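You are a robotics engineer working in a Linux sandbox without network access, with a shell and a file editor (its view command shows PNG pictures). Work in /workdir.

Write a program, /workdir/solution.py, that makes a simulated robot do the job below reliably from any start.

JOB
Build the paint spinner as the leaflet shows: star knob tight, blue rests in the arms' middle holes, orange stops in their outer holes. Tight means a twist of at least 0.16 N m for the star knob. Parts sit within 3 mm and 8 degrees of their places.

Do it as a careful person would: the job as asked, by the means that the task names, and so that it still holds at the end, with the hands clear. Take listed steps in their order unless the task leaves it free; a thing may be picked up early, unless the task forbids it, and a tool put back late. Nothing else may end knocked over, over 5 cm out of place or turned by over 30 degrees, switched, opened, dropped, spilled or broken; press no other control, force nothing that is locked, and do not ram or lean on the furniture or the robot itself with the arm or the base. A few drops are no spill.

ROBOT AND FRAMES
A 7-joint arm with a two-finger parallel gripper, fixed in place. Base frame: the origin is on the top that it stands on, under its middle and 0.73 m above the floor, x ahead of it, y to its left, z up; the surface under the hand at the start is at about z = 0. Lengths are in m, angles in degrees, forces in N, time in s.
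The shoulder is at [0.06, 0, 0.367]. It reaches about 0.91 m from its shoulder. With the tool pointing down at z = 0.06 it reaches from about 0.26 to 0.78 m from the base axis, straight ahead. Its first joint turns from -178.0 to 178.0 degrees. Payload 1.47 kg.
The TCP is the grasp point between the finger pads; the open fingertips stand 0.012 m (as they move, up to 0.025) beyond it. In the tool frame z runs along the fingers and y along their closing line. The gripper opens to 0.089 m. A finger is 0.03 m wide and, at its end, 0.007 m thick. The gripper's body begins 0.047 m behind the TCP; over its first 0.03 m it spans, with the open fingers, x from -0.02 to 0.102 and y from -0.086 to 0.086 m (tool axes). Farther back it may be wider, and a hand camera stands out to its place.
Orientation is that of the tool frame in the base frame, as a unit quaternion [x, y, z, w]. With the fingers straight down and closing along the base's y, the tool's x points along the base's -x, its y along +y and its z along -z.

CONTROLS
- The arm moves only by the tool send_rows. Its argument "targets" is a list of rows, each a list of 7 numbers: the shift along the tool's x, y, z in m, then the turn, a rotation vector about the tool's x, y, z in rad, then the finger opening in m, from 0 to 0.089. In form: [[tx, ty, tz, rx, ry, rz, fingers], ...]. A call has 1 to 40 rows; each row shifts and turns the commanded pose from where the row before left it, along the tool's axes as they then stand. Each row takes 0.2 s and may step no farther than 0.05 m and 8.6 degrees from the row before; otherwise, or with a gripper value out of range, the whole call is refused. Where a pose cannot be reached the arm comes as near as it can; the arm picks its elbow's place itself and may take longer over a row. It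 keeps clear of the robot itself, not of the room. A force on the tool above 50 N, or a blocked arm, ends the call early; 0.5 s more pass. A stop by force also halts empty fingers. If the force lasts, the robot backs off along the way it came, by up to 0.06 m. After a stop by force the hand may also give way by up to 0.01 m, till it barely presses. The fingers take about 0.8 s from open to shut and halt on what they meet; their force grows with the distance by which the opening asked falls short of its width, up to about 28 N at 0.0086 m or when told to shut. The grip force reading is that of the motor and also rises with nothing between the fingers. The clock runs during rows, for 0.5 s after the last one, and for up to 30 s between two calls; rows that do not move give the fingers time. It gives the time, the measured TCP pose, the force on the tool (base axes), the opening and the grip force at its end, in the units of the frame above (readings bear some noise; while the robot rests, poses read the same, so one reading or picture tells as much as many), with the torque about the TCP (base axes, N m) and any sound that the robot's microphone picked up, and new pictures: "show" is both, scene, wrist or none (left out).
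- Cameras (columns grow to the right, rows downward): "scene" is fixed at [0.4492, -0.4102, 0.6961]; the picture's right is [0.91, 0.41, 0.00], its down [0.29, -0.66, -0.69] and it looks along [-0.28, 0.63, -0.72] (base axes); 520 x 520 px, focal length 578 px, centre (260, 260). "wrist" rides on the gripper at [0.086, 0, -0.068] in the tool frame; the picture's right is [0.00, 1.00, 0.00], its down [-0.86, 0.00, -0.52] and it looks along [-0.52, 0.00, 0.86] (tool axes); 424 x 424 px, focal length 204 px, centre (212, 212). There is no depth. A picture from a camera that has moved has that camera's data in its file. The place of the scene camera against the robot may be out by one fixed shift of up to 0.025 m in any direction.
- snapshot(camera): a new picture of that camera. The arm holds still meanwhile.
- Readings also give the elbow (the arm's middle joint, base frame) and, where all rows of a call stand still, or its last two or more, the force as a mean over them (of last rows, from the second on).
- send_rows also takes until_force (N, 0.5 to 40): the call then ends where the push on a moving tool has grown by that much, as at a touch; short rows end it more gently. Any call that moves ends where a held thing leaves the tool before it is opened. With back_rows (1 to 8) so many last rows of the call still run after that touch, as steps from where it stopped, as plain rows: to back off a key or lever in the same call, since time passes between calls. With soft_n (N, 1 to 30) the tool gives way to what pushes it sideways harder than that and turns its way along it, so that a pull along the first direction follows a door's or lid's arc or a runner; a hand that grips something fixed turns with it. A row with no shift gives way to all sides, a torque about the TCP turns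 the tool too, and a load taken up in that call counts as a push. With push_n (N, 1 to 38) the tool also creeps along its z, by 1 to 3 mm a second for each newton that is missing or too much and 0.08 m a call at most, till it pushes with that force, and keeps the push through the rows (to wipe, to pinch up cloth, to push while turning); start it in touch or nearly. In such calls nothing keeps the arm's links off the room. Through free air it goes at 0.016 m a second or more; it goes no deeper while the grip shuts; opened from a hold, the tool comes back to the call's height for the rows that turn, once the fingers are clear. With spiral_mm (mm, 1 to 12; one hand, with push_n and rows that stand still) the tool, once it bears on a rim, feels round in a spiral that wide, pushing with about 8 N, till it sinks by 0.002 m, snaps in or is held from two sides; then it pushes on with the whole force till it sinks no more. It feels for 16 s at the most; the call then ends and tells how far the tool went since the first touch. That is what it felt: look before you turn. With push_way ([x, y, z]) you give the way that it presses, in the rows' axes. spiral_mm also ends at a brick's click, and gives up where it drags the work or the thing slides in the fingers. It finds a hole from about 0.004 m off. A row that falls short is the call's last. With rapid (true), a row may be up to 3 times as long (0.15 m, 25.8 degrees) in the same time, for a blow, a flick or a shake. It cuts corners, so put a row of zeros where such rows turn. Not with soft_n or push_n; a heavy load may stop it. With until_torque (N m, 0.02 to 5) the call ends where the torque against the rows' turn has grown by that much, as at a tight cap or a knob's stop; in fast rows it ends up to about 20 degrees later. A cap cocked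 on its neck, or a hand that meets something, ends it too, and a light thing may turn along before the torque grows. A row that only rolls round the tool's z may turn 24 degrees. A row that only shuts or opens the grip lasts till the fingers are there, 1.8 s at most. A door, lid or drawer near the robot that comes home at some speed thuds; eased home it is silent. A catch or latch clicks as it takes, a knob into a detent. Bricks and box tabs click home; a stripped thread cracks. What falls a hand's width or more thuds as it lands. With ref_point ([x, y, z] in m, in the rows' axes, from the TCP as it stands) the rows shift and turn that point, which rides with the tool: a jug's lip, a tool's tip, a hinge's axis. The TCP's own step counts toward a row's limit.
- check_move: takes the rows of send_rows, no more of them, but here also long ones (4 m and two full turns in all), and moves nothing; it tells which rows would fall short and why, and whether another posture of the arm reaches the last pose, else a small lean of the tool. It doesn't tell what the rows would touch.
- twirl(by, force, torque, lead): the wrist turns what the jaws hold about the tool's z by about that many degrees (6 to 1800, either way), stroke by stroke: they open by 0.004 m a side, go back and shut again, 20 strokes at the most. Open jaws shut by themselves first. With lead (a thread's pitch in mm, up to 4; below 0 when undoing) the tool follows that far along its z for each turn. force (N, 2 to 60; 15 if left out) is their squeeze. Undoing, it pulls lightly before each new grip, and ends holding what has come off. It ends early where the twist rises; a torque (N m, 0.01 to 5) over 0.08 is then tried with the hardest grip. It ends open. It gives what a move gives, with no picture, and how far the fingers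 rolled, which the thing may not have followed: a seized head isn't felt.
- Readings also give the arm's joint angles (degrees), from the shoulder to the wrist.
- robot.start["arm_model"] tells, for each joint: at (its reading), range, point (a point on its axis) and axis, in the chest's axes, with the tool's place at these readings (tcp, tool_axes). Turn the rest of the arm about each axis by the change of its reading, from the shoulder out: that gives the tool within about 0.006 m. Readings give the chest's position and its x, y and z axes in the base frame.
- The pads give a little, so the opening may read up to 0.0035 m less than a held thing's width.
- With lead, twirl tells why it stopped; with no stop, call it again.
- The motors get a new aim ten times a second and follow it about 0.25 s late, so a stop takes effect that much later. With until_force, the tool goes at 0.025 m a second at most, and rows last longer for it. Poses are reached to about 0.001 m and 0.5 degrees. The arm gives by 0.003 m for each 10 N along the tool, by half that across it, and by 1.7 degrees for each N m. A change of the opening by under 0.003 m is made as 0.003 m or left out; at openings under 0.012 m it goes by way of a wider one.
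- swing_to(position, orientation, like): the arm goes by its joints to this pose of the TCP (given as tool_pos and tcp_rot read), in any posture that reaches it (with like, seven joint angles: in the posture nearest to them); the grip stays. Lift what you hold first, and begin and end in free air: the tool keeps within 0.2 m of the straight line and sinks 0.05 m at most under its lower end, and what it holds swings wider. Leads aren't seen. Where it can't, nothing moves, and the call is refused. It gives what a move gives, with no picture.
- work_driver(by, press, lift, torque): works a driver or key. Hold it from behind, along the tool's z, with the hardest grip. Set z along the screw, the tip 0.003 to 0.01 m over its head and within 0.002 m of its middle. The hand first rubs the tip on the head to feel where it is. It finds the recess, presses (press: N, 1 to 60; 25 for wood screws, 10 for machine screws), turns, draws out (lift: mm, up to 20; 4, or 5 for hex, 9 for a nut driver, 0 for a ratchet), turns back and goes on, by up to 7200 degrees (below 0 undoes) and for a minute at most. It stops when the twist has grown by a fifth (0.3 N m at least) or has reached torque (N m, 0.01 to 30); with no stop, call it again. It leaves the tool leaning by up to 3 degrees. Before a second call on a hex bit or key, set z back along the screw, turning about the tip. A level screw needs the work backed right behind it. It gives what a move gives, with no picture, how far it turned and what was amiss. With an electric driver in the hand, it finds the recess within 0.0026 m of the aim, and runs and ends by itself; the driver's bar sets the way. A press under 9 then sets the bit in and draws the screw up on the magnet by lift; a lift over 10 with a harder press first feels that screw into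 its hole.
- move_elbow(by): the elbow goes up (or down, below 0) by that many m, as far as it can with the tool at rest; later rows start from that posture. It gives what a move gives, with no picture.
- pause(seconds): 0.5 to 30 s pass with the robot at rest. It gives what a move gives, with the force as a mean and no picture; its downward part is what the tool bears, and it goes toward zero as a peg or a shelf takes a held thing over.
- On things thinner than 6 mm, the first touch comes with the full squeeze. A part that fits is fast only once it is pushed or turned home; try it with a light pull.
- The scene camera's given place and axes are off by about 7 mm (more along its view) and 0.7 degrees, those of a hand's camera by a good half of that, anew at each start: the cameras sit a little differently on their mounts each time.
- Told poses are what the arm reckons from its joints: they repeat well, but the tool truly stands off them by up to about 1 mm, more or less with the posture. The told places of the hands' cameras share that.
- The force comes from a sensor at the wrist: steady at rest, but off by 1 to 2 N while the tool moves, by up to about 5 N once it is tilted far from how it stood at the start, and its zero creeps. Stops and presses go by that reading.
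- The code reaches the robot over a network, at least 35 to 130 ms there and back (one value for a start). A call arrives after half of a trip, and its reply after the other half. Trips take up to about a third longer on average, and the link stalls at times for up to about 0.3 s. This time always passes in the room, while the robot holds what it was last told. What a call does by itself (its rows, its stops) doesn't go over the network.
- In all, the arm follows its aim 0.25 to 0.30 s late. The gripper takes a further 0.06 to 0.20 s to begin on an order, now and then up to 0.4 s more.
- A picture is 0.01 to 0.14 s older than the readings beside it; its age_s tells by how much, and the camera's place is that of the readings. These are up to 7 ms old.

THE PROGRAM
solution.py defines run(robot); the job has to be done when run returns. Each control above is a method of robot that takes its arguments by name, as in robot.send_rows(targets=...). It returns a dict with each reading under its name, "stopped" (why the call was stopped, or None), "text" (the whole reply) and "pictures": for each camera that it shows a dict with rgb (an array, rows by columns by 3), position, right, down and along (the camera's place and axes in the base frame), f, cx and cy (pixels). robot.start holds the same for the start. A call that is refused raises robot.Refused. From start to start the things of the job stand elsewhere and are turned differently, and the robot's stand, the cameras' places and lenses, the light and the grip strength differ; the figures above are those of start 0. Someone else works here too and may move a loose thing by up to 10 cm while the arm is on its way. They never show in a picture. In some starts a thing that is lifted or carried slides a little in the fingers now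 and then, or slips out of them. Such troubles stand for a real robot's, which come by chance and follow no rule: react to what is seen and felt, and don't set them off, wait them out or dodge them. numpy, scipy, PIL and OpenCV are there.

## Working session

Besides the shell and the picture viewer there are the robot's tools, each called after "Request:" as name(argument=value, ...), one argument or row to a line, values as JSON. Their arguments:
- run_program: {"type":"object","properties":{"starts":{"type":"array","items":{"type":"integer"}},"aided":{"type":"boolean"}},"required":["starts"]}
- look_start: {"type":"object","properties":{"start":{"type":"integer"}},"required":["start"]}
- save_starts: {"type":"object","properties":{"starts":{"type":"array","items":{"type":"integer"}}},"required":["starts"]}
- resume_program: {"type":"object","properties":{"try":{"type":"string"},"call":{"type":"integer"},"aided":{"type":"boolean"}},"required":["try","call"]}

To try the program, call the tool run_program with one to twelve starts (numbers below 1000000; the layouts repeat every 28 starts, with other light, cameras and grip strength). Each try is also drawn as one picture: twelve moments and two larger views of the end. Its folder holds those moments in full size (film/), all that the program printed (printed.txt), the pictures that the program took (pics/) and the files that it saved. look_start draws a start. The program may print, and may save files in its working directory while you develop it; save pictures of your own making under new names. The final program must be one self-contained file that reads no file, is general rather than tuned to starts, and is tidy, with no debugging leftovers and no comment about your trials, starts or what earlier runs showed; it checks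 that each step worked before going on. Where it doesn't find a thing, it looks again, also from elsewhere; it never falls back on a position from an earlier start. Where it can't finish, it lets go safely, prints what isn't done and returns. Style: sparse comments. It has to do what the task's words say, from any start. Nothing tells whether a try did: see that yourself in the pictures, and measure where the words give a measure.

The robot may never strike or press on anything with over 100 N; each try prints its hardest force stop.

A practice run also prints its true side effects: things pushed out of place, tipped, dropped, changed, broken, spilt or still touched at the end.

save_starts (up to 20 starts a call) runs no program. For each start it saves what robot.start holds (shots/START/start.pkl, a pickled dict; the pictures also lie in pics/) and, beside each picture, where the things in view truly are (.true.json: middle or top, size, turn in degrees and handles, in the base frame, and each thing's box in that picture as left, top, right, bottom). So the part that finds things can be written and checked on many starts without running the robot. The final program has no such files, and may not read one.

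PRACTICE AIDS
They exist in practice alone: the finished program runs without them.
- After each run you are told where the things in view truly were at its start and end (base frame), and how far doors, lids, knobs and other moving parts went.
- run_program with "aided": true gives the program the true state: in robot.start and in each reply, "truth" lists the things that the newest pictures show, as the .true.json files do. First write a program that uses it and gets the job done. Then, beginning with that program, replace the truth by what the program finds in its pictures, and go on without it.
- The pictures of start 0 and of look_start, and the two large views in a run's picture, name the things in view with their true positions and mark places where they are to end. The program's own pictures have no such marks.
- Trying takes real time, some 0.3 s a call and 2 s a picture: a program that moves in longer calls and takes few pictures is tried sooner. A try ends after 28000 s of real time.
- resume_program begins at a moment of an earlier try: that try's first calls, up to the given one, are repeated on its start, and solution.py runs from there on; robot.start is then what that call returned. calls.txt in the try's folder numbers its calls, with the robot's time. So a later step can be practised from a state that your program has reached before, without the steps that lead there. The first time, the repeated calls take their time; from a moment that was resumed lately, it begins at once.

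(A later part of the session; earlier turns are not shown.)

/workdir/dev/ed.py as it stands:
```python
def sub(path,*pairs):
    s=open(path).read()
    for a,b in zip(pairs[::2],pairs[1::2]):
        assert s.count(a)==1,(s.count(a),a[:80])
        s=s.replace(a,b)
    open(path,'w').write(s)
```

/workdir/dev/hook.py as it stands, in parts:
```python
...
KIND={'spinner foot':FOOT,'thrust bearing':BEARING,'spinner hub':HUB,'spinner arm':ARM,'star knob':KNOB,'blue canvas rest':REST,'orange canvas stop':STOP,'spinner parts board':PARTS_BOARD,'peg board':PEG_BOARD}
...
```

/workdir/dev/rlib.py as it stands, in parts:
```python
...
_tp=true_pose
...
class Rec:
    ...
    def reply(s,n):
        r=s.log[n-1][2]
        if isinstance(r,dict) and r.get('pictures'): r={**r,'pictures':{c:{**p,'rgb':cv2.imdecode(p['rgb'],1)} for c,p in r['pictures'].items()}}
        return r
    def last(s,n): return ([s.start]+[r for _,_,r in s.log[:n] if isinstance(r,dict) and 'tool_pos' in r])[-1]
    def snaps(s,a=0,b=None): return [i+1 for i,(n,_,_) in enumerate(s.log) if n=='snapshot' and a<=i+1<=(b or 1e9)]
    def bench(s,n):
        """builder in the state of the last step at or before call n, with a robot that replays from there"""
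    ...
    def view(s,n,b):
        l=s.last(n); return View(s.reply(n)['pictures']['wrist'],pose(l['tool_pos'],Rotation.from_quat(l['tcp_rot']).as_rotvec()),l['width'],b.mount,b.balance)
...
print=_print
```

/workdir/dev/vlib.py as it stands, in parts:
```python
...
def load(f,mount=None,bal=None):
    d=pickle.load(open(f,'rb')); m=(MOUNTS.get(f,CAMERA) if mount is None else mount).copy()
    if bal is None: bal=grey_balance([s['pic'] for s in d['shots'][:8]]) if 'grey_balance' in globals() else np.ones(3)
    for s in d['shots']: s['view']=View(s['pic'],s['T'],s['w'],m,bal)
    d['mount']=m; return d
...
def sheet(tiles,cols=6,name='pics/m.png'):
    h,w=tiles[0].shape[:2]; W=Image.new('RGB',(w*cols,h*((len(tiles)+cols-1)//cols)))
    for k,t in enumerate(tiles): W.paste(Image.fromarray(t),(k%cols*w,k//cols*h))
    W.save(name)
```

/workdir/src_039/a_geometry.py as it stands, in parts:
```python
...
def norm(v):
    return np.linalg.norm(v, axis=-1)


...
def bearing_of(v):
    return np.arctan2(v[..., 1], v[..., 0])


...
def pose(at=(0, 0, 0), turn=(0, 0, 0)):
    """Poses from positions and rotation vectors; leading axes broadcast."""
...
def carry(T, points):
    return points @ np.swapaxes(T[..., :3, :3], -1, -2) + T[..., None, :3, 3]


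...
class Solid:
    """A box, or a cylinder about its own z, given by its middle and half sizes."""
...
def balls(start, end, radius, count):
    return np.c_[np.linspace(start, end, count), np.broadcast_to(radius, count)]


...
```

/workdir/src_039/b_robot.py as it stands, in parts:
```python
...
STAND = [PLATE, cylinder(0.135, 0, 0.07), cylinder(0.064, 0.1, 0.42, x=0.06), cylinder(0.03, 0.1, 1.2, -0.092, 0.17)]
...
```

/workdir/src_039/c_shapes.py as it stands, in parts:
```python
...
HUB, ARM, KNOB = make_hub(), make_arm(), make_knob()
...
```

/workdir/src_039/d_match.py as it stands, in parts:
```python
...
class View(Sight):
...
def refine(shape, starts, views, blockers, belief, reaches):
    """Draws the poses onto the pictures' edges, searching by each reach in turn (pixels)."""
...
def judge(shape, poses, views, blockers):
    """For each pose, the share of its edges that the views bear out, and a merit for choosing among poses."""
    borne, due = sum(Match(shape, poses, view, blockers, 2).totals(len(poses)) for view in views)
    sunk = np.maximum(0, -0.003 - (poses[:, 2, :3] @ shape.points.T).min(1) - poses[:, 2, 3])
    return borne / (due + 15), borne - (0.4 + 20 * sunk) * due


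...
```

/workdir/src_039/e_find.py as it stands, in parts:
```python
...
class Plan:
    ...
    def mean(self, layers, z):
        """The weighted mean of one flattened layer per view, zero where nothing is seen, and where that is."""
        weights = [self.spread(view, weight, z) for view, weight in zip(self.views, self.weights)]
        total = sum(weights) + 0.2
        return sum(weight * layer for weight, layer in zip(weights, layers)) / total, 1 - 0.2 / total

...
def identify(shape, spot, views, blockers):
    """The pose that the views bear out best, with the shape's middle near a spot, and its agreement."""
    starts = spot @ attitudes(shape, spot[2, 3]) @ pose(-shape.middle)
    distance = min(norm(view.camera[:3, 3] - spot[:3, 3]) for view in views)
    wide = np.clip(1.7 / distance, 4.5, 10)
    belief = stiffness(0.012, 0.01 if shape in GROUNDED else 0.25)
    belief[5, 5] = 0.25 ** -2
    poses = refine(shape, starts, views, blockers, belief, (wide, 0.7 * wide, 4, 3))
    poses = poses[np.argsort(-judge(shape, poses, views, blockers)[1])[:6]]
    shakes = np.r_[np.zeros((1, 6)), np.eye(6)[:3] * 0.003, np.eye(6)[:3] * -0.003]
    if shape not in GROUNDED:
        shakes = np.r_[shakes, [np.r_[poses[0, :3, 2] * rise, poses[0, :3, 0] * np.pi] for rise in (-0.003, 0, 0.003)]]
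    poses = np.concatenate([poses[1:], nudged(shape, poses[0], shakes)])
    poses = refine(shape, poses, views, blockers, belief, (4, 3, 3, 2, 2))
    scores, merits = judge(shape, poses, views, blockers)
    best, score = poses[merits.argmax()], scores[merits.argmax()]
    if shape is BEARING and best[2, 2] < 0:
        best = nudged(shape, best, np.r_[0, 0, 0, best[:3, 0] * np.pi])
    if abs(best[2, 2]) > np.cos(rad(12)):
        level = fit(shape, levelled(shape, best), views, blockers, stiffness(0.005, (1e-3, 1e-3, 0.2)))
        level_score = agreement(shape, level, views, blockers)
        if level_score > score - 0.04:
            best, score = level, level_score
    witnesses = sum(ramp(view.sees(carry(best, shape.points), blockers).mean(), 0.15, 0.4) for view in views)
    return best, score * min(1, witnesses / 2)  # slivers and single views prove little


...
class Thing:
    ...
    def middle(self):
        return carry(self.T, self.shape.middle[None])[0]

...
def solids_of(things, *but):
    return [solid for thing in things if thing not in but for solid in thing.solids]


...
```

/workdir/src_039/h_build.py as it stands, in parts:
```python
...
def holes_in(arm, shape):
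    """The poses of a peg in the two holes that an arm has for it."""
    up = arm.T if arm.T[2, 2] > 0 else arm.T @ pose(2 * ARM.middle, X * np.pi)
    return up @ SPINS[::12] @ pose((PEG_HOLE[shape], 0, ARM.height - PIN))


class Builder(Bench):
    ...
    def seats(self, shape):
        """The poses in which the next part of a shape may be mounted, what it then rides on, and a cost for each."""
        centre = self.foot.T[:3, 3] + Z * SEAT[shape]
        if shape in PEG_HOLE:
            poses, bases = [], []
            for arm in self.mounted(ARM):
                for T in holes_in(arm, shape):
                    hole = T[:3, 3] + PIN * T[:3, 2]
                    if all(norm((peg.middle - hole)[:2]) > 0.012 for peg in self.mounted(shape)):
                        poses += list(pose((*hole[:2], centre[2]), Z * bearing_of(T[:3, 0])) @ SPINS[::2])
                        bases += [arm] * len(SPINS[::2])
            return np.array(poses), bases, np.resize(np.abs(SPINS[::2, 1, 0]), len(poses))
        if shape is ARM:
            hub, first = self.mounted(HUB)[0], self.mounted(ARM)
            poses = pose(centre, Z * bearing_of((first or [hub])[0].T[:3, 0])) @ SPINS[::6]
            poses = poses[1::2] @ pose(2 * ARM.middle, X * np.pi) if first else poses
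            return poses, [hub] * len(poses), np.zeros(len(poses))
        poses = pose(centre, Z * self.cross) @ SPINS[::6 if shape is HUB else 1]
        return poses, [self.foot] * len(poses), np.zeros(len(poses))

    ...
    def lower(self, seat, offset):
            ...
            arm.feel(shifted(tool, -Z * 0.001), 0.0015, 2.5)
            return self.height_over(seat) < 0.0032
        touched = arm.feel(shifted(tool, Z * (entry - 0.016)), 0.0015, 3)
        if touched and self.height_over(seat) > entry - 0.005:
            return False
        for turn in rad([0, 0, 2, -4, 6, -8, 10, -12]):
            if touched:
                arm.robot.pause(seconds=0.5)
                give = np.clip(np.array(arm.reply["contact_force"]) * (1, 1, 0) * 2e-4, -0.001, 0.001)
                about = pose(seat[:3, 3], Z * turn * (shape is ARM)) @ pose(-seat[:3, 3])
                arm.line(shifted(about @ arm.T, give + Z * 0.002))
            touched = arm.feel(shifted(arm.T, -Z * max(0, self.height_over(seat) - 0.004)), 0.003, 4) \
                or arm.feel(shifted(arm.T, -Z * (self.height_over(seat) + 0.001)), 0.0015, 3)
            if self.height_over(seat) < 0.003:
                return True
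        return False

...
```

```bash
cd /workdir && cat src/d_match.py src/c_shapes.py
```

```text
# ---------------------------------------------------------------- matching shapes to pictures

def ramp(value, low, high):
    return np.clip((value - low) / (high - low), 0, 1)


# hue from and to, saturation at which a colour begins and is full, brightness under which it fades
HUES = {"orange": (10, 21, 0.36, 0.56, 12), "wood": (24, 42, 0.13, 0.24, 45), "green": (95, 175, 0.08, 0.18, 8),
        "blue": (200, 226, 0.36, 0.68, 3), "red": (-12, 5, 0.3, 0.45, 15), "yellow": (42, 58, 0.42, 0.55, 15),
        "bluish": (195, 240, 0.1, 0.38, 5)}


def likeness(colour, rgb):
    """How well each pixel suits a colour, from 0 to 1."""
    if colour == "board":
        return np.maximum(likeness("green", rgb), likeness("wood", rgb))
    hsv = cv2.cvtColor(rgb.reshape(1, -1, 3), cv2.COLOR_RGB2HSV).reshape(rgb.shape) if rgb.size else rgb
    hue, chroma, value = hsv[..., 0], hsv[..., 1] * hsv[..., 2], hsv[..., 2]
    if colour in HUES:
        low, high, pale, full, dim = HUES[colour]
        beyond = np.abs(wrap(hue - (low + high) / 2, 360)) - (high - low) / 2
        like = ramp(beyond, 2 + (high - low) / 5, 0) * ramp(chroma / (value + dim), pale, full)
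        return like * (1 - likeness("yellow", rgb)) if colour == "wood" else like
    if colour == "dark":
        return ramp(np.log(value + chroma + 5), np.log(250), np.log(15))
    return ramp(chroma / (value + 40), 0.27, 0.12) * (1 - likeness("green", rgb))


def grey_balance(pictures):
    """Channel gains that make the pictures' light, pale areas grey."""
    rgb = np.concatenate([picture["rgb"][::4, ::4].reshape(-1, 3) for picture in pictures]).astype(float)
    rgb, gains = rgb[(rgb.mean(1) > 95) & (rgb.max(1) < 245)], np.ones(3)
    for share in (0.6, 0.7, 0.8, 0.87):
        pale = rgb[(rgb * gains).min(1) > share * (rgb * gains).max(1)]
        if len(pale) > 100:
            gains = np.median(pale.mean(1, keepdims=True) / pale, 0)
    return gains


class Sight:
    """What the wrist camera can see from a tool pose. `mount` is its pose on the tool, shared by all sights."""

    def __init__(self, picture, tool, opening, mount):
        self.tool, self.mount = tool, mount
        self.hand = [solid.moved(tool) for solid in hand_solids(opening)]
        self.f, self.centre = picture["f"], np.array([picture["cx"], picture["cy"]]) - 0.5

    @property
    def camera(self):
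        return self.tool @ self.mount

    def pixels(self, points):
        """Where points appear, and whether that is within the picture."""
        local = (points - self.camera[:3, 3]) @ self.camera[:3, :3]
        uv = self.f * local[..., :2] / np.maximum(local[..., 2:], 1e-3)
        return uv + self.centre, np.all(np.abs(uv) < self.centre - 4, -1) & (local[..., 2] > 0.02)

    def sees(self, points, blockers):
        free, eye = self.pixels(points)[1], self.camera[:3, 3]
        if free.any():
            flat = points[free]
            middle = flat.mean(0)
            sight, spread = np.linspace(eye, middle, 30), norm(flat - middle).max() + 0.015
            for solid in self.hand + blockers:
                if solid.distance(sight).min() < spread:
                    free[free] = ~solid.hides(points[free], eye, 0.0003 if solid in self.hand else -0.0012)
        return free


class View(Sight):
    def __init__(self, picture, tool, opening, mount, balance):
        super().__init__(picture, tool, opening, mount)
        rgb = np.float32(picture["rgb"] * balance)
        self.fine, self.coarse = cv2.GaussianBlur(rgb, (0, 0), 0.6), cv2.GaussianBlur(rgb, (0, 0), 1.2)

    def colours(self, uv, coarse=False):
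        flat = np.float32(uv).reshape(-1, 2)
        padded = np.resize(flat, (len(flat) // 512 + 1, 512, 2))
        found = cv2.remap(self.coarse if coarse else self.fine, padded, None, cv2.INTER_LINEAR,
                          borderMode=cv2.BORDER_REPLICATE)
        return found.reshape(-1, 3)[:len(flat)].reshape(uv.shape[:-1] + (3,))


def contrast(change):
    grey = change.mean(-1, keepdims=True)
    return grey[..., 0] ** 2 + 1.5 * ((change - grey) ** 2).sum(-1)


class Match:
    """The picture's edges beside a shape's edges, for several poses of the shape at once."""

    def __init__(self, shape, poses, view, blockers, reach):
        camera = view.camera
        eyes = np.einsum("hji,hj->hi", poses[:, :3, :3], camera[:3, 3] - poses[:, :3, 3])
        front = [eyes @ normal.T > (normal * shape.points).sum(1) for normal in (shape.one, shape.other)]
        h, i = np.nonzero((front[0] != front[1]) | (front[0] & shape.sharp))
        for solid in shape.solids:
            free = ~solid.hides(shape.points[i], eyes[h], -0.0004)
            h, i = h[free], i[free]
        points = np.einsum("nij,nj->ni", poses[h, :3, :3], shape.points[i]) + poses[h, :3, 3]
        free = view.sees(points, blockers)
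        h, i, points = h[free], i[free], points[free]
        outline = front[0][h, i] != front[1][h, i]

        ray = (points - camera[:3, 3]) @ camera[:3, :3]
        turn = camera[:3, :3].T @ poses[h, :3, :3]
        stretch, outward = (np.einsum("nij,nj->ni", turn, v) for v in (shape.stretch[i], shape.one[i] + shape.other[i]))
        across = np.cross(ray, stretch)
        length = norm(across[:, :2]) + 1e-12
        across *= (np.where((across * outward).sum(1) < 0, -1, 1) / length)[:, None]
        self.pose, self.points, self.uv = h, points, view.pixels(points)[0]
        self.slope = view.f / ray[:, 2:] * across @ camera[:3, :3].T
        self.weight = np.minimum(view.f * length / ray[:, 2] ** 2, 6) * np.where(outline, 1, 0.5)
        self.offset, self.support = self.scan(shape.colour, view, across[:, :2], outline, reach)

    def scan(self, colour, view, normal, outline, reach):
        step = 1 if reach <= 4 else reach / 4
        steps = np.arange(-np.ceil(reach / step) - 2, np.ceil(reach / step) + 3) * step
        line = self.uv[:, None] + steps[:, None] * normal[:, None]
        aside = 0.8 * step * normal[:, None, ::-1] * (1, -1)
        left, right = view.colours(line + aside, step > 1.4), view.colours(line - aside, step > 1.4)
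        rgb = (left + right) / 2
        change = contrast(rgb[:, 2:] - rgb[:, :-2]) - contrast(left - right)[:, 1:-1]
        edge = np.sqrt(np.maximum(change, 0))
        before, here, after = edge[:, :-2], edge[:, 1:-1], edge[:, 2:]
        offset = steps[2:-2] + step * np.clip((after - before) / (4 * here - 2 * before - 2 * after + 1e-9), -0.5, 0.5)
        faint = 0.1 * (rgb[:, 2:-2].mean(-1) + 40)
        support = here ** 2 / (here ** 2 + faint ** 2) * (here >= np.maximum(before, after))
        like = likeness(colour, rgb)
        if colour == "dark":
            like = ramp(like - like.min(1, keepdims=True), 0.03, 0.15)
        inside = (likeness("bluish", rgb) if colour == "blue" else like)[:, :-4]  # blur pales blue
        outside = like[:, 4:]
        support *= np.where(outline[:, None], (0.2 + 0.8 * inside) * (1 - 0.6 * outside * (colour != "metal")),
                            0.3 + 0.7 * np.maximum(inside, outside))
        best = np.argmax(support * np.exp(-(offset / reach) ** 2 * 1.5), 1)[:, None]
        return np.take_along_axis(offset, best, 1)[:, 0], np.take_along_axis(support, best, 1)[:, 0]

    def trust(self, scale):
        return self.weight * self.support / (1 + (self.offset / scale) ** 2) ** 2

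    def totals(self, count):
        """For each pose, the length of edge that the picture bears out and the length that should show."""
        borne = self.weight * self.support * np.exp(-(self.offset / 1.2) ** 2)
        return np.array([np.bincount(self.pose, values, count) for values in (borne, self.weight)])


def stiffness(shift, turn, frame=np.eye(4)):
    """How firmly a pose is believed, from its spreads along and about the frame's axes."""
    axes = np.kron(np.eye(2), frame[:3, :3])
    return axes @ np.diag(np.r_[np.ones(3) * shift, np.ones(3) * turn] ** -2.0) @ axes.T


def nudged(shape, poses, steps):
    middle = carry(poses, shape.middle[None])[..., 0, :]
    return pose(middle + steps[..., :3], steps[..., 3:]) @ shifted(poses, -middle)


def refine(shape, starts, views, blockers, belief, reaches):
    """Draws the poses onto the pictures' edges, searching by each reach in turn (pixels)."""
    poses = starts
    for reach in reaches:
        middle = carry(poses, shape.middle[None])[:, 0]
        drift = np.c_[middle - carry(starts, shape.middle[None])[:, 0], turn_of(poses @ np.swapaxes(starts, 1, 2))]
        A, b = np.tile(belief, (len(starts), 1, 1)), -drift @ belief
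        for view in views:
            match = Match(shape, poses, view, blockers, reach)
            J = np.c_[match.slope, np.cross(match.points - middle[match.pose], match.slope)]
            weighted = J * (match.trust(0.6 * reach) / reach ** 2)[:, None]
            np.add.at(A, match.pose, weighted[:, :, None] * J[:, None])
            np.add.at(b, match.pose, weighted * match.offset[:, None])
        poses = nudged(shape, poses, 1.2 * np.linalg.solve(A, b[..., None])[..., 0])
    return poses


def fit(shape, start, views, blockers, belief, reaches=(3, 2, 2)):
    return refine(shape, start[None], views, blockers, belief, reaches)[0]


def judge(shape, poses, views, blockers):
    """For each pose, the share of its edges that the views bear out, and a merit for choosing among poses."""
    borne, due = sum(Match(shape, poses, view, blockers, 2).totals(len(poses)) for view in views)
    sunk = np.maximum(0, -0.003 - (poses[:, 2, :3] @ shape.points.T).min(1) - poses[:, 2, 3])
    return borne / (due + 15), borne - (0.4 + 20 * sunk) * due


def agreement(shape, T, views, blockers):
    return judge(shape, T[None], views, blockers)[0][0]


# ---------------------------------------------------------------- the things' shapes

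def circle(sides):
    return heading(np.arange(sides) * 2 * np.pi / sides)[:, :2] / np.cos(np.pi / sides) ** 0.7


def rectangle(a, b):
    return np.array([(a, b), (-a, b), (-a, -b), (a, -b)])


def loft(outline, profile, T=np.eye(4), spacing=0.003):
    """Edge samples of an outline that is scaled and raised by each (scale, z) of the profile.

    A sample holds its point, the stretch of edge it stands for, and the normals of the two faces there.
    """
    rings = np.array([np.c_[outline * scale, np.full(len(outline), z)] for scale, z in profile])
    beside = np.roll(rings, -1, 1)
    faces = unit(np.cross(beside[1:] - rings[:-1], rings[1:] - beside[:-1]))
    widening, rise = np.diff(profile, axis=0).T
    faces[rise == 0] = -np.sign(widening[rise == 0, None, None]) * Z
    edges = np.concatenate([np.stack([rings[1:-1], beside[1:-1], faces[:-1], faces[1:]], 2),
                            np.stack([rings[:-1], rings[1:], np.roll(faces, 1, 1), faces], 2)])
    samples = []
    for start, end, one, other in edges.reshape(-1, 4, 3):
        count = max(1, round(norm(end - start) / spacing))
        if one @ other < 0.9999:
            samples += [(start + (end - start) * (i + 0.5) / count, (end - start) / count, one, other)
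                        for i in range(count)]
    samples = np.array(samples) @ T[:3, :3].T
    samples[:, 0] += T[:3, 3]
    return samples


def prism(outline, z0, z1, **options):
    return loft(outline, [(0, z0), (1, z0), (1, z1), (0, z1)], **options)


def mouth(radius, z, way, x=0.0):
    """The rim of a hole that opens upward (way 1) or downward (way -1)."""
    rim = loft(circle(16), [(radius * 1.1, z), (radius, z), (radius, z - way * 1e-5)][::way], pose((x, 0, 0)))
    return rim[norm(rim[:, 1]) > 1e-4]


class Shape:
    """A kind of thing: its colour, its edges for the pictures, and its solids for hiding and collisions."""

    def __init__(self, name, colour, solids, *edges, turns=0):
        self.name, self.colour, self.solids, self.turns = name, colour, solids, turns
        self.points, self.stretch, self.one, self.other = np.concatenate(edges).transpose(1, 0, 2)
        self.sharp = (self.one * self.other).sum(1) < np.cos(rad(28))
        self.height = self.points[:, 2].max()
        self.radius = norm(self.points[:, :2]).max()
        self.middle = Z * self.height / 2
        self.balls = np.array([[*solid.T[:3, 3], np.hypot(solid.half[0], solid.half[2])] for solid in solids[:2]])


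def make_hub():
    post = np.r_[[(0.0143, 0.0143)], 0.0275 * heading(rad(np.linspace(31.3, 58.7, 4)))[:, :2]]
    quarters = [spin(Z, k * np.pi / 2) for k in range(4)]
    body = prism(circle(48) * 0.0275, 0, 0.022)
    body = body[(body[:, 0, 2] < 0.0219) | (np.abs(body[:, 0, :2]).min(1) < 0.0143)]
    posts = np.concatenate([prism(post, 0.022, 0.031, T=T) for T in quarters])
    posts = posts[(posts[:, 0, 2] > 0.0221) | (norm(posts[:, 0, :2]) < 0.027)]
    solids = [cylinder(0.0275, 0, 0.022)]
    solids += [box((0.0143, 0.0143, 0.021), (0.0205, 0.0205, 0.031)).moved(T) for T in quarters]
    return Shape("hub", "metal", solids, body, posts, mouth(0.0063, 0.022, 1), mouth(0.0063, 0, -1), turns=4)


def make_arm():
    """With its notch up."""
    side = np.array([(0.125, 0), (0.125, 0.014), (0.0145, 0.014), (0.0145, 0.007)])
    side = np.r_[side, side[::-1] * (-1, 1)]
    body = prism(side, -0.014, 0.014, T=spin(X, np.pi / 2), spacing=0.005)
    holes = [mouth(0.0041, z, way, sign * x) for x in HOLES for sign in (1, -1) for z, way in ((0.014, 1), (0, -1))]
    solids = [box((-0.125, -0.014, 0), (0.125, 0.014, 0.007)), box((0.0145, -0.014, 0), (0.125, 0.014, 0.014)),
              box((-0.125, -0.014, 0), (-0.0145, 0.014, 0.014))]
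    return Shape("arm", "wood", solids, body, mouth(0.0063, 0.007, 1), mouth(0.0063, 0, -1), *holes, turns=2)


def make_knob():
    angle = np.arange(48) * np.pi / 24
    star = heading(angle)[:, :2] * (0.0155 + 0.0034 * ((1 + np.cos(6 * angle)) / 2) ** 1.3)[:, None]
    return Shape("star knob", "dark", [cylinder(0.0105, 0, 0.012), cylinder(0.0163, 0.0125, 0.0243)],
                 loft(circle(24), [(0, 0), (0.0105, 0), (0.0105, 0.0115), (0.012, 0.0115)]), mouth(0.004, 0, -1),
                 loft(star, [(0.8, 0.0115), (1, 0.0133), (1, 0.0217), (0.85, 0.0243), (0, 0.0243)]), turns=6)


def make_peg(name, colour, solids, top):
    profile = [(0, 0), (0.003, 0), (0.004, 0.001), (0.004, PIN), (top[0][0], PIN), *top, (0, top[-1][1])]
    return Shape(name, colour, [cylinder(0.004, 0, PIN + 0.001), *solids], loft(circle(24), profile))


HOLES, PIN = (0.05, 0.08, 0.11), 0.012
FOOT = Shape("foot", "dark", [cylinder(0.08, 0, 0.01), cylinder(0.0195, 0, 0.026), cylinder(0.006, 0, 0.073),
                              cylinder(0.004, 0, 0.086)],
             loft(circle(64), [(0, 0), (0.08, 0), (0.08, 0.01), (0, 0.01)]),
             loft(circle(24), [(0.03, 0.01), (0.0215, 0.01), (0.019, 0.026), (0.006, 0.026), (0.006, 0.072),
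                               (0.004, 0.074), (0.004, 0.085), (0.003, 0.086), (0, 0.086)]))
BEARING = Shape("bearing", "metal", [cylinder(0.017, 0, 0.01)],
                prism(circle(36) * 0.017, 0, 0.01), mouth(0.0062, 0.01, 1), mouth(0.0062, 0, -1))
HUB, ARM, KNOB = make_hub(), make_arm(), make_knob()
ARM.balls = balls((-0.112, 0, 0.007), (0.112, 0, 0.007), 0.016, 13)
REST = make_peg("blue rest", "blue",
                [cylinder(0.011, PIN, 0.0253), cylinder(0.007, PIN, 0.029), cylinder(0.003, PIN, 0.034)],
                [(0.011, 0.0253), (0.003, 0.034)])
STOP = make_peg("orange stop", "orange", [cylinder(0.008, PIN, 0.048)], [(0.0079, 0.047), (0.0068, 0.048)])
PARTS_BOARD = Shape("parts board", "green", [box((-0.14, -0.095, 0), (0.14, 0.095, 0.008))],
                    prism(rectangle(0.14, 0.095), 0, 0.008, spacing=0.008), turns=2)
PEG_BOARD = Shape("peg board", "board", [box((-0.103, -0.055, 0), (0.103, 0.055, 0.008)),
                                         box((-0.088, -0.04, 0), (0.088, 0.04, 0.022))],
                  prism(rectangle(0.103, 0.055), 0, 0.008, spacing=0.008),
                  prism(rectangle(0.088, 0.04), 0.008, 0.022, spacing=0.008), turns=2)
LEAFLET_WIDTH, LEAFLET_TOP, LEAFLET_SLOPE = 0.42, 0.268, rad(60)
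LEANING = spin(Y, -LEAFLET_SLOPE)
LEAFLET = Shape("leaflet", "metal", [],
                prism(rectangle(0.149, LEAFLET_WIDTH / 2), -0.002, 0, T=LEANING @ pose(X * 0.154), spacing=0.008))
GROUNDED = (FOOT, PARTS_BOARD, PEG_BOARD)
STUD_TOP = 0.086
SEAT = {BEARING: 0.026, HUB: 0.036, ARM: 0.058, KNOB: 0.073, REST: 0.06, STOP: 0.06}  # the underside's height, mounted
```

```bash
cd /workdir && cat dev/rlib.py dev/vlib.py; ls dev; ls runs/040_start60/pics | grep png | tr '\n' ' '
```

```text
exec(open('dev/vlib.py').read())
_tp=true_pose
exec(compile(open('dev/hook.py').read(),'dev/hook.py','exec'))
class Rec:
    def __init__(s,name):
        d=pickle.load(open(f'runs/{name}/rec.pkl','rb')); s.log,s.states,s.start=d['log'],d['states'],d['start']
    def reply(s,n):
        r=s.log[n-1][2]
        if isinstance(r,dict) and r.get('pictures'): r={**r,'pictures':{c:{**p,'rgb':cv2.imdecode(p['rgb'],1)} for c,p in r['pictures'].items()}}
        return r
    def last(s,n): return ([s.start]+[r for _,_,r in s.log[:n] if isinstance(r,dict) and 'tool_pos' in r])[-1]
    def snaps(s,a=0,b=None): return [i+1 for i,(n,_,_) in enumerate(s.log) if n=='snapshot' and a<=i+1<=(b or 1e9)]
    def bench(s,n):
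        """builder in the state of the last step at or before call n, with a robot that replays from there"""
        k=max(k for k in s.states if k<=n); rec=s
        class Robot:
            class Refused(Exception): pass
            start={**s.last(k),'pictures':s.start['pictures']}; n=k
            def __getattr__(r,name):
                def call(**kw):
                    r.n+=1
                    if r.n>len(rec.log) or rec.log[r.n-1][0]!=name: print('diverged',r.n,name); raise KeyboardInterrupt
                    if isinstance(rec.log[r.n-1][2],str): raise r.Refused(rec.log[r.n-1][2])
                    return rec.reply(r.n)
                return call
        p=Proxy(Robot()); p.n=k; b=Builder(p); restore(b,s.states[k]); return b
    def view(s,n,b):
        l=s.last(n); return View(s.reply(n)['pictures']['wrist'],pose(l['tool_pos'],Rotation.from_quat(l['tcp_rot']).as_rotvec()),l['width'],b.mount,b.balance)
    def truth(s,n,shape,near):
        return _tp(min((t for t in s.log[n-1][2]['truth'] if KIND.get(t['name']) is shape),key=lambda t:norm(np.array(t['centre'])-near)))
print=_print
import glob,pickle,time,sys,os,warnings
for _f in sorted(glob.glob('src/*.py')): exec(compile(open(_f).read(),_f,'exec'))
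from PIL import Image, ImageDraw
np.set_printoptions(precision=2,suppress=True,linewidth=200)
MOUNTS=pickle.load(open('dev/mounts_c.pkl','rb')) if os.path.exists('dev/mounts_c.pkl') else {}
SETS=sorted(glob.glob('runs/00[89]_start*/data.pkl'),key=lambda f:int(f.split('start')[1].split('/')[0]))
def sno(f): return int(f.split('start')[1].split('/')[0])
KIND={'spinner foot':FOOT,'thrust bearing':BEARING,'spinner hub':HUB,'spinner arm':ARM,'star knob':KNOB,'blue canvas rest':REST,'orange canvas stop':STOP,'spinner parts board':PARTS_BOARD,'peg board':PEG_BOARD}
def true_pose(t):
    sh=KIND[t['name']]; yaw=rad(t['yaw']+(90 if 'board' in t['name'] else 30 if 'knob' in t['name'] else 0))
    return pose(t['centre'],Z*yaw)@spin(X,rad(t['tilt']))@pose(-sh.middle)
def load(f,mount=None,bal=None):
    d=pickle.load(open(f,'rb')); m=(MOUNTS.get(f,CAMERA) if mount is None else mount).copy()
    if bal is None: bal=grey_balance([s['pic'] for s in d['shots'][:8]]) if 'grey_balance' in globals() else np.ones(3)
    for s in d['shots']: s['view']=View(s['pic'],s['T'],s['w'],m,bal)
    d['mount']=m; return d
def overlay(view,items,blockers=(),size=280,half=None,gamma=0.7):
    sh,T=items[0]; c=carry(T,sh.middle[None]); uv=view.pixels(c)[0][0]; z=carry(inverse(view.camera),c)[0,2]
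    r=half or max(sh.radius*2,sh.height)*0.8/z*204; k=size/2/r
    A=np.array([[k,0,size/2-k*uv[0]],[0,k,size/2-k*uv[1]]])
    im=cv2.warpAffine(view.fine,A,(size,size),flags=cv2.INTER_CUBIC); im=np.ascontiguousarray((np.clip(im/255,0,1)**gamma*255).astype('u1'))
    for sh,T in items:
        m=Match(sh,T[None],view,list(blockers),2); s=m.support*np.exp(-(m.offset/1.2)**2)
        for p,q in zip(m.uv@A[:,:2].T+A[:,2],s): cv2.circle(im,(int(p[0]*8),int(p[1]*8)),8,(0,255,0) if q>0.3 else (255,0,255),-1,shift=3)
    return im
def sheet(tiles,cols=6,name='pics/m.png'):
    h,w=tiles[0].shape[:2]; W=Image.new('RGB',(w*cols,h*((len(tiles)+cols-1)//cols)))
    for k,t in enumerate(tiles): W.paste(Image.fromarray(t),(k%cols*w,k//cols*h))
    W.save(name)
brief.sh
cal1.py
collect.py
crop.py
e1.py
e2.py
e3.py
e4.py
ed.py
hook.py
lg.sh
mk.sh
mont.py
mounts.pkl
mounts_c.pkl
p1.py
p2.py
p3.py
p4.py
rlib.py
room0.pkl
room11.pkl
room13.pkl
room14.pkl
room16.pkl
room17.pkl
room19.pkl
room2.pkl
room20.pkl
room22.pkl
room23.pkl
room27.pkl
room3.pkl
room9.pkl
scatter.py
shapefit.py
sheet.py
stock0.pkl
stock11.pkl
stock13.pkl
stock14.pkl
stock16.pkl
stock17.pkl
stock19.pkl
stock2.pkl
stock20.pkl
stock22.pkl
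stock23.pkl
stock27.pkl
stock3.pkl
stock9.pkl
swings.pkl
swings2.pkl
t1.py
t10.py
t11.py
t12.py
t13.py
t14.py
t2.py
t20.py
t21.py
t22.py
t23.py
t24.py
t25.py
t26.py
t27.py
t28.py
t29.py
t3.py
t30.py
t31.py
t32.py
t33.py
t34.py
t35.py
t36.py
t37.py
t38.py
t39.py
t4.py
t40.py
t41.py
t42.py
t43.py
t44.py
t45.py
t46.py
t47.py
t48.py
t49.py
t5.py
t50.py
t51.py
t52.py
t53.py
t54.py
t55.py
t56.py
t57.py
t58.py
t59.py
t6.py
t60.py
t61.py
t7.py
t8.py
t9.py
tweak_knob.py
verdict.py
vlib.py
xlib.py
000_scene.png 000_wrist.png 003_wrist.png 006_wrist.png 008_wrist.png 010_wrist.png 013_wrist.png 015_wrist.png 017_wrist.png 021_wrist.png 024_wrist.png 027_wrist.png 030_wrist.png 032_wrist.png 035_wrist.png 038_wrist.png 040_wrist.png 043_wrist.png 045_wrist.png 050_wrist.png 067_wrist.png 070_wrist.png 072_wrist.png 074_wrist.png 079_wrist.png 093_wrist.png 133_wrist.png 150_wrist.png 152_wrist.png 154_wrist.png 156_wrist.png 161_wrist.png 176_wrist.png 193_wrist.png 195_wrist.png 197_wrist.png 199_wrist.png 204_wrist.png 218_wrist.png 232_wrist.png 234_wrist.png 236_wrist.png 238_wrist.png 243_wrist.png 258_wrist.png 268_wrist.png 277_wrist.png 289_wrist.png 299_wrist.png 312_wrist.png 331_wrist.png 333_wrist.png 337_wrist.png 349_wrist.png 386_wrist.png 422_wrist.png 455_wrist.png 493_wrist.png 527_wrist.png 
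```

```bash
cd /workdir && export OMP_NUM_THREADS=1 OPENBLAS_NUM_THREADS=1 && cat > dev/t62.py <<'E'
exec(open('dev/rlib.py').read())
R=Rec('040_start60'); b=R.bench(204)
print(R.snaps(200,310))
tiles=[]
for n in R.snaps(204,213)+R.snaps(280,302):
    v=R.view(n,b)
    im=np.uint8(np.clip(v.fine,0,255)).copy()
    cv2.putText(im,str(n),(5,20),0,0.7,(255,255,0),2)
    tiles.append(im)
    print(n,[(t['centre'],t['yaw'],t['tilt']) for t in R.log[n-1][2]['truth'] if t['name']=='spinner arm'])
sheet(tiles,3)
for n in range(283,297):
    name,k,r=R.log[n-1]
    print(n,name,{a:b for a,b in k.items() if a!='targets'}, r.get('tool_pos'), r.get('contact_force'), r.get('width'), r.get('stopped'), r.get('sound'), [l for l in r['text'].split('\n') if 'sound' in l or 'heard' in l])
E
python3 dev/t62.py | cut -c1-260
```

```text
[202, 204, 206, 208, 212, 226, 236, 244, 256, 265, 277, 295, 297, 301]
204 [([0.252, 0.21, 0.065], 61.0, 0), ([0.059, 0.373, 0.015], 45.0, 180)]
206 [([0.252, 0.21, 0.065], 61.0, 0), ([0.059, 0.373, 0.015], 45.0, 180)]
208 [([0.252, 0.21, 0.065], 61.0, 0), ([0.059, 0.373, 0.015], 45.0, 180)]
212 [([0.252, 0.21, 0.065], 61.0, 0), ([0.059, 0.373, 0.015], 45.0, 180)]
295 [([0.252, 0.21, 0.065], 61.0, 0), ([0.081, 0.347, 0.015], 63.0, 0)]
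297 [([0.252, 0.21, 0.065], 61.0, 0), ([0.081, 0.347, 0.015], 63.0, 0)]
301 [([0.252, 0.21, 0.065], 61.0, 0), ([0.081, 0.347, 0.015], 63.0, 0)]
283 send_rows {'until_force': 3} [0.2139, 0.2344, 0.1139] [0.0, 0.1, -0.2] 0.0281 stopped in row 5: the force on the tool changed by as much as was asked; the commanded pose now lies on the row's line, as far along as the tool got None []
284 send_rows {} [0.2142, 0.2342, 0.1386] [0.2, 0.0, -0.5] 0.0281 None None []
285 send_rows {} [0.2139, 0.2347, 0.1794] [-0.1, 0.4, -0.3] 0.0281 None None []
286 pause {'seconds': 1} [0.2139, 0.2345, 0.179] [-0.6, 0.5, -0.4] 0.0281 None None []
287 swing_to {'position': [0.10088106187729058, 0.3209159377430782, 0.32219179716714574], 'like': [82.54148433946825, -27.95366724063018, 0.07771845549674983, 143.94404076930334, 0.22907346856663838, 64.78462191899915, 7.506767109480382], 'orientation': [0.793
288 swing_to {'position': [0.10088106187729391, 0.3209159377430941, 0.10219179716716023], 'like': [82.34632191993116, 4.699148515690166, 0.3660269970733473, 158.24885793558977, 0.4644870316285523, 17.82717352636016, 7.264045297740735], 'orientation': [0.793312
289 check_move {} None None None None None []
290 send_rows {'until_force': 4} [0.1003, 0.3219, 0.0834] [0.3, 3.2, -1.7] 0.0281 stopped in row 6: the force on the tool changed by as much as was asked; the commanded pose now lies on the row's line, as far along as the tool got None []
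291 send_rows {} [0.1008, 0.3197, 0.0835] [-0.4, 0.2, 0.2] 0.0364 None None []
292 send_rows {} [0.1005, 0.3201, 0.1079] [-0.2, 0.4, 0.1] 0.0364 None None []
293 send_rows {} [0.101, 0.3197, 0.1492] [-0.4, 0.4, 0.1] 0.0364 None None []
294 swing_to {'position': [0.11595924380979787, 0.38233794678869676, 0.19325806742979407], 'like': [81.67328302681813, -2.741520308130363, -1.1629421467144222e-05, 144.72840757844756, -9.032168936419371e-07, 38.013112729682774, -0.23594449846037485], 'orientat
295 snapshot {'camera': 'wrist'} None None None None None []
296 swing_to {'position': [0.11014194574077908, 0.36455678268882447, 0.22266817557867957], 'like': [78.77351061561039, -13.778769660821341, -2.787627036318797, 152.67323805157895, 25.63731233606755, 36.69685056896752, 94.0158724254218], 'orientation': [0.93464
```

View /workdir/pics/m.png

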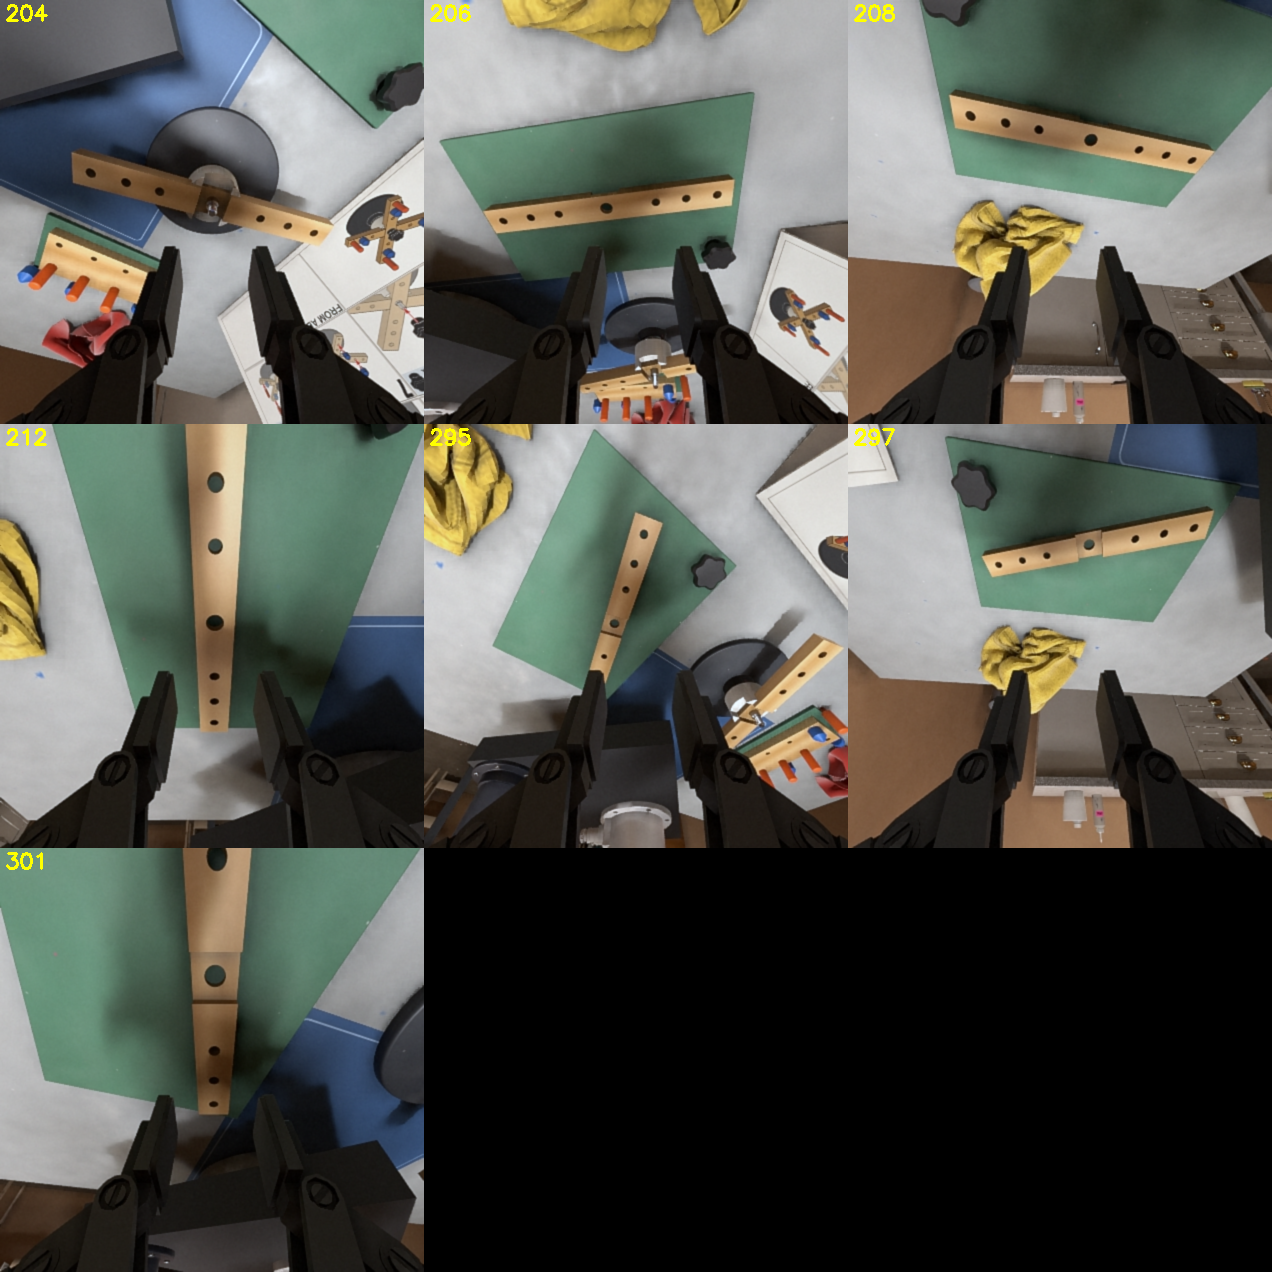

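```bash
cd /workdir && export OMP_NUM_THREADS=1 OPENBLAS_NUM_THREADS=1 && cat > dev/t63.py <<'E'
# collects recorded close looks at arms, with their truth
exec(open('dev/rlib.py').read())
import re
cases=[]
for f in sorted(glob.glob('runs/0[234]*_start*/log.txt'))[::-1]:
    name=f.split('/')[1]
    lines=[l for l in open(f) if ' identify arm ' in l and 'true' in l]
    if not lines or not os.path.exists(f'runs/{name}/rec.pkl'): continue
    try: R=Rec(name)
    except Exception as e: print(name,e); continue
    ks=sorted(R.states)
    for l in lines:
        n,count=int(l[1:].split()[0]),int(l.split('identify arm ')[1].split()[0])
        true=np.array([float(x) for x in l.split('true [')[1].split(']')[0].split()])/1000
        k=max([k for k in ks if k<=n] or [ks[0]]); early=k==0
        if early:
            later=[k for k in ks if k>0]
            if not later: continue
            k=later[0]
        try: b=R.bench(k)
        except Exception as e: continue
        if b.balance is None: continue
        snaps=R.snaps(0,n)[-count:]
        try: t=min((t for t in R.log[snaps[-1]-1][2]['truth'] if KIND.get(t['name']) is ARM),key=lambda t:norm(np.array(t['centre'])-true))
        except Exception: continue
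        if t['tilt'] not in (0,180): continue
        shots=[(R.reply(s)['pictures']['wrist'],pose(R.last(s)['tool_pos'],Rotation.from_quat(R.last(s)['tcp_rot']).as_rotvec()),R.last(s)['width']) for s in snaps]
        blockers=STAND+b.leaflet+solids_of([th for th in b.things if not (th.shape is ARM and norm(th.middle-true)<0.045) and (not early or not th.base)])
        cases.append(dict(name=name,n=n,early=early,shots=shots,mount=b.mount,balance=b.balance,T=_tp(t),blockers=[(s.T,s.half,s.round) for s in blockers]))
    if len(cases)>150: break
print(len(cases),sum(c['early'] for c in cases),len({c['name'] for c in cases}))
pickle.dump(cases,open('dev/armcases.pkl','wb'))
E
python3 dev/t63.py; ls -la dev/armcases.pkl; grep -h "identify arm" runs/0[23]*_start*/log.txt | grep true | python3 -c "
import sys,re,numpy as np
rows=[]
for l in sys.stdin:
    e=np.array([float(x) for x in l.split('err [')[1].split(']')[0].split()]); t=re.search(r'tilt (\d+)/(\d+)',l); s=float(l.split('identify arm ')[1].split()[1]); n=int(l[1:].split()[0])
    rows.append((n<45,np.linalg.norm(e)>5,abs(int(t[1])-int(t[2]))>90,s>0.42))
r=np.array(rows)
for early in (1,0):
    m=r[:,0]==early; print('early',early,m.sum(),'far',(r[m,1]&r[m,3]).sum(),'face',(r[m,2]&r[m,3]).sum(),'low',(~r[m,3]).sum())
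"
```

```text
154 43 25
-rw-r--r-- 1 agent agent 196494817 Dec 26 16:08 dev/armcases.pkl
early 1 84 far 3 face 0 low 3
early 0 271 far 5 face 6 low 51
```

```bash
cd /workdir && export OMP_NUM_THREADS=1 OPENBLAS_NUM_THREADS=1 && cat > dev/t64.py <<'E'
exec(open('dev/rlib.py').read())
cases=pickle.load(open('dev/armcases.pkl','rb'))
if sys.argv[1]=='old': exec(open('src_039/e_find.py').read())
rng=np.random.default_rng(0); out=[]; t0=time.time()
for k,c in enumerate(cases[::2]):
    views=[View(*s,c['mount'],c['balance']) for s in c['shots']]; bl=[Solid(*s) for s in c['blockers']]
    mid=carry(c['T'],ARM.middle[None])[0]; row=[]
    for d in (0.003,0.018,0.03,0.045):
        spot=pose(mid+c['T'][:3,0]*d*rng.choice([-1,1])+rng.normal(size=3)*0.0015,Z*(bearing_of(c['T'][:3,0])+rng.normal()*0.015))
        T,s=identify(ARM,spot,views,bl)
        e=norm(carry(T,ARM.middle[None])[0]-mid); face=T[2,2]*c['T'][2,2]<0.9
        row.append((e>0.004,face,s))
    out.append(row)
    if any(a or b for a,b,_ in row) and sys.argv[1]!='old': print(c['name'],c['n'],c['early'],[(int(a),int(b),round(s,2)) for a,b,s in row])
o=np.array(out); print(sys.argv[1],len(o),'far',o[...,0].sum(0),'face',o[...,1].sum(0),'accepted wrong',((o[...,0]+o[...,1]>0)&(o[...,2]>0.42)).sum(0),'score',o[...,2].mean(0),'time',time.time()-t0)
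E
python3 - <<'E'
exec(open('dev/ed.py').read())
sub('src/e_find.py','''    poses = refine(shape, starts, views, blockers, belief, (wide, 0.7 * wide, 4, 3))
''','''    poses = refine(shape, starts, views, blockers, belief, (wide, 0.7 * wide, 4, 3))
    if shape is ARM:  # its long sides and some of its holes also match farther along, and on its other face
        slid = poses[judge(shape, poses, views, blockers)[1].argmax()] @ pose(np.outer(np.arange(-10, 11) * 0.006, X))
        poses = np.r_[poses, refine(shape, np.r_[slid, slid @ ARM_OVER], views, blockers, belief, (4, 3, 3))]
''')
sub('src/c_shapes.py','''ARM.balls = balls(''','''ARM_OVER = pose(2 * ARM.middle, X * np.pi)
ARM.balls = balls(''')
sub('src/h_build.py','arm.T @ pose(2 * ARM.middle, X * np.pi)','arm.T @ ARM_OVER','poses[1::2] @ pose(2 * ARM.middle, X * np.pi)','poses[1::2] @ ARM_OVER')
E
(python3 dev/t64.py old > /tmp/o.txt 2>&1 &) ; timeout 570 python3 dev/t64.py new; cat /tmp/o.txt
```

```text
033_start58 666 False [(1, 0, np.float64(0.0)), (1, 0, np.float64(0.0)), (1, 0, np.float64(0.0)), (1, 0, np.float64(0.0))]
033_start58 670 False [(1, 0, np.float64(0.0)), (1, 0, np.float64(0.0)), (1, 0, np.float64(0.0)), (1, 0, np.float64(0.0))]
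033_start58 922 False [(0, 0, np.float64(0.0)), (1, 0, np.float64(0.0)), (1, 0, np.float64(0.0)), (1, 0, np.float64(0.0))]
033_start58 1087 False [(1, 0, np.float64(0.0)), (1, 0, np.float64(0.0)), (1, 0, np.float64(0.0)), (1, 0, np.float64(0.0))]
033_start58 1091 False [(1, 0, np.float64(0.0)), (1, 0, np.float64(0.0)), (1, 0, np.float64(0.0)), (1, 0, np.float64(0.0))]
new 77 far [4. 5. 5. 5.] face [0. 0. 0. 0.] accepted wrong [0 0 0 0] score [0.7 0.7 0.7 0.7] time 463.6280472278595
old 77 far [ 4. 13. 77. 77.] face [ 0.  2. 32. 32.] accepted wrong [ 0  8 70 70] score [0.7 0.7 0.5 0.5] time 298.6823868751526
```

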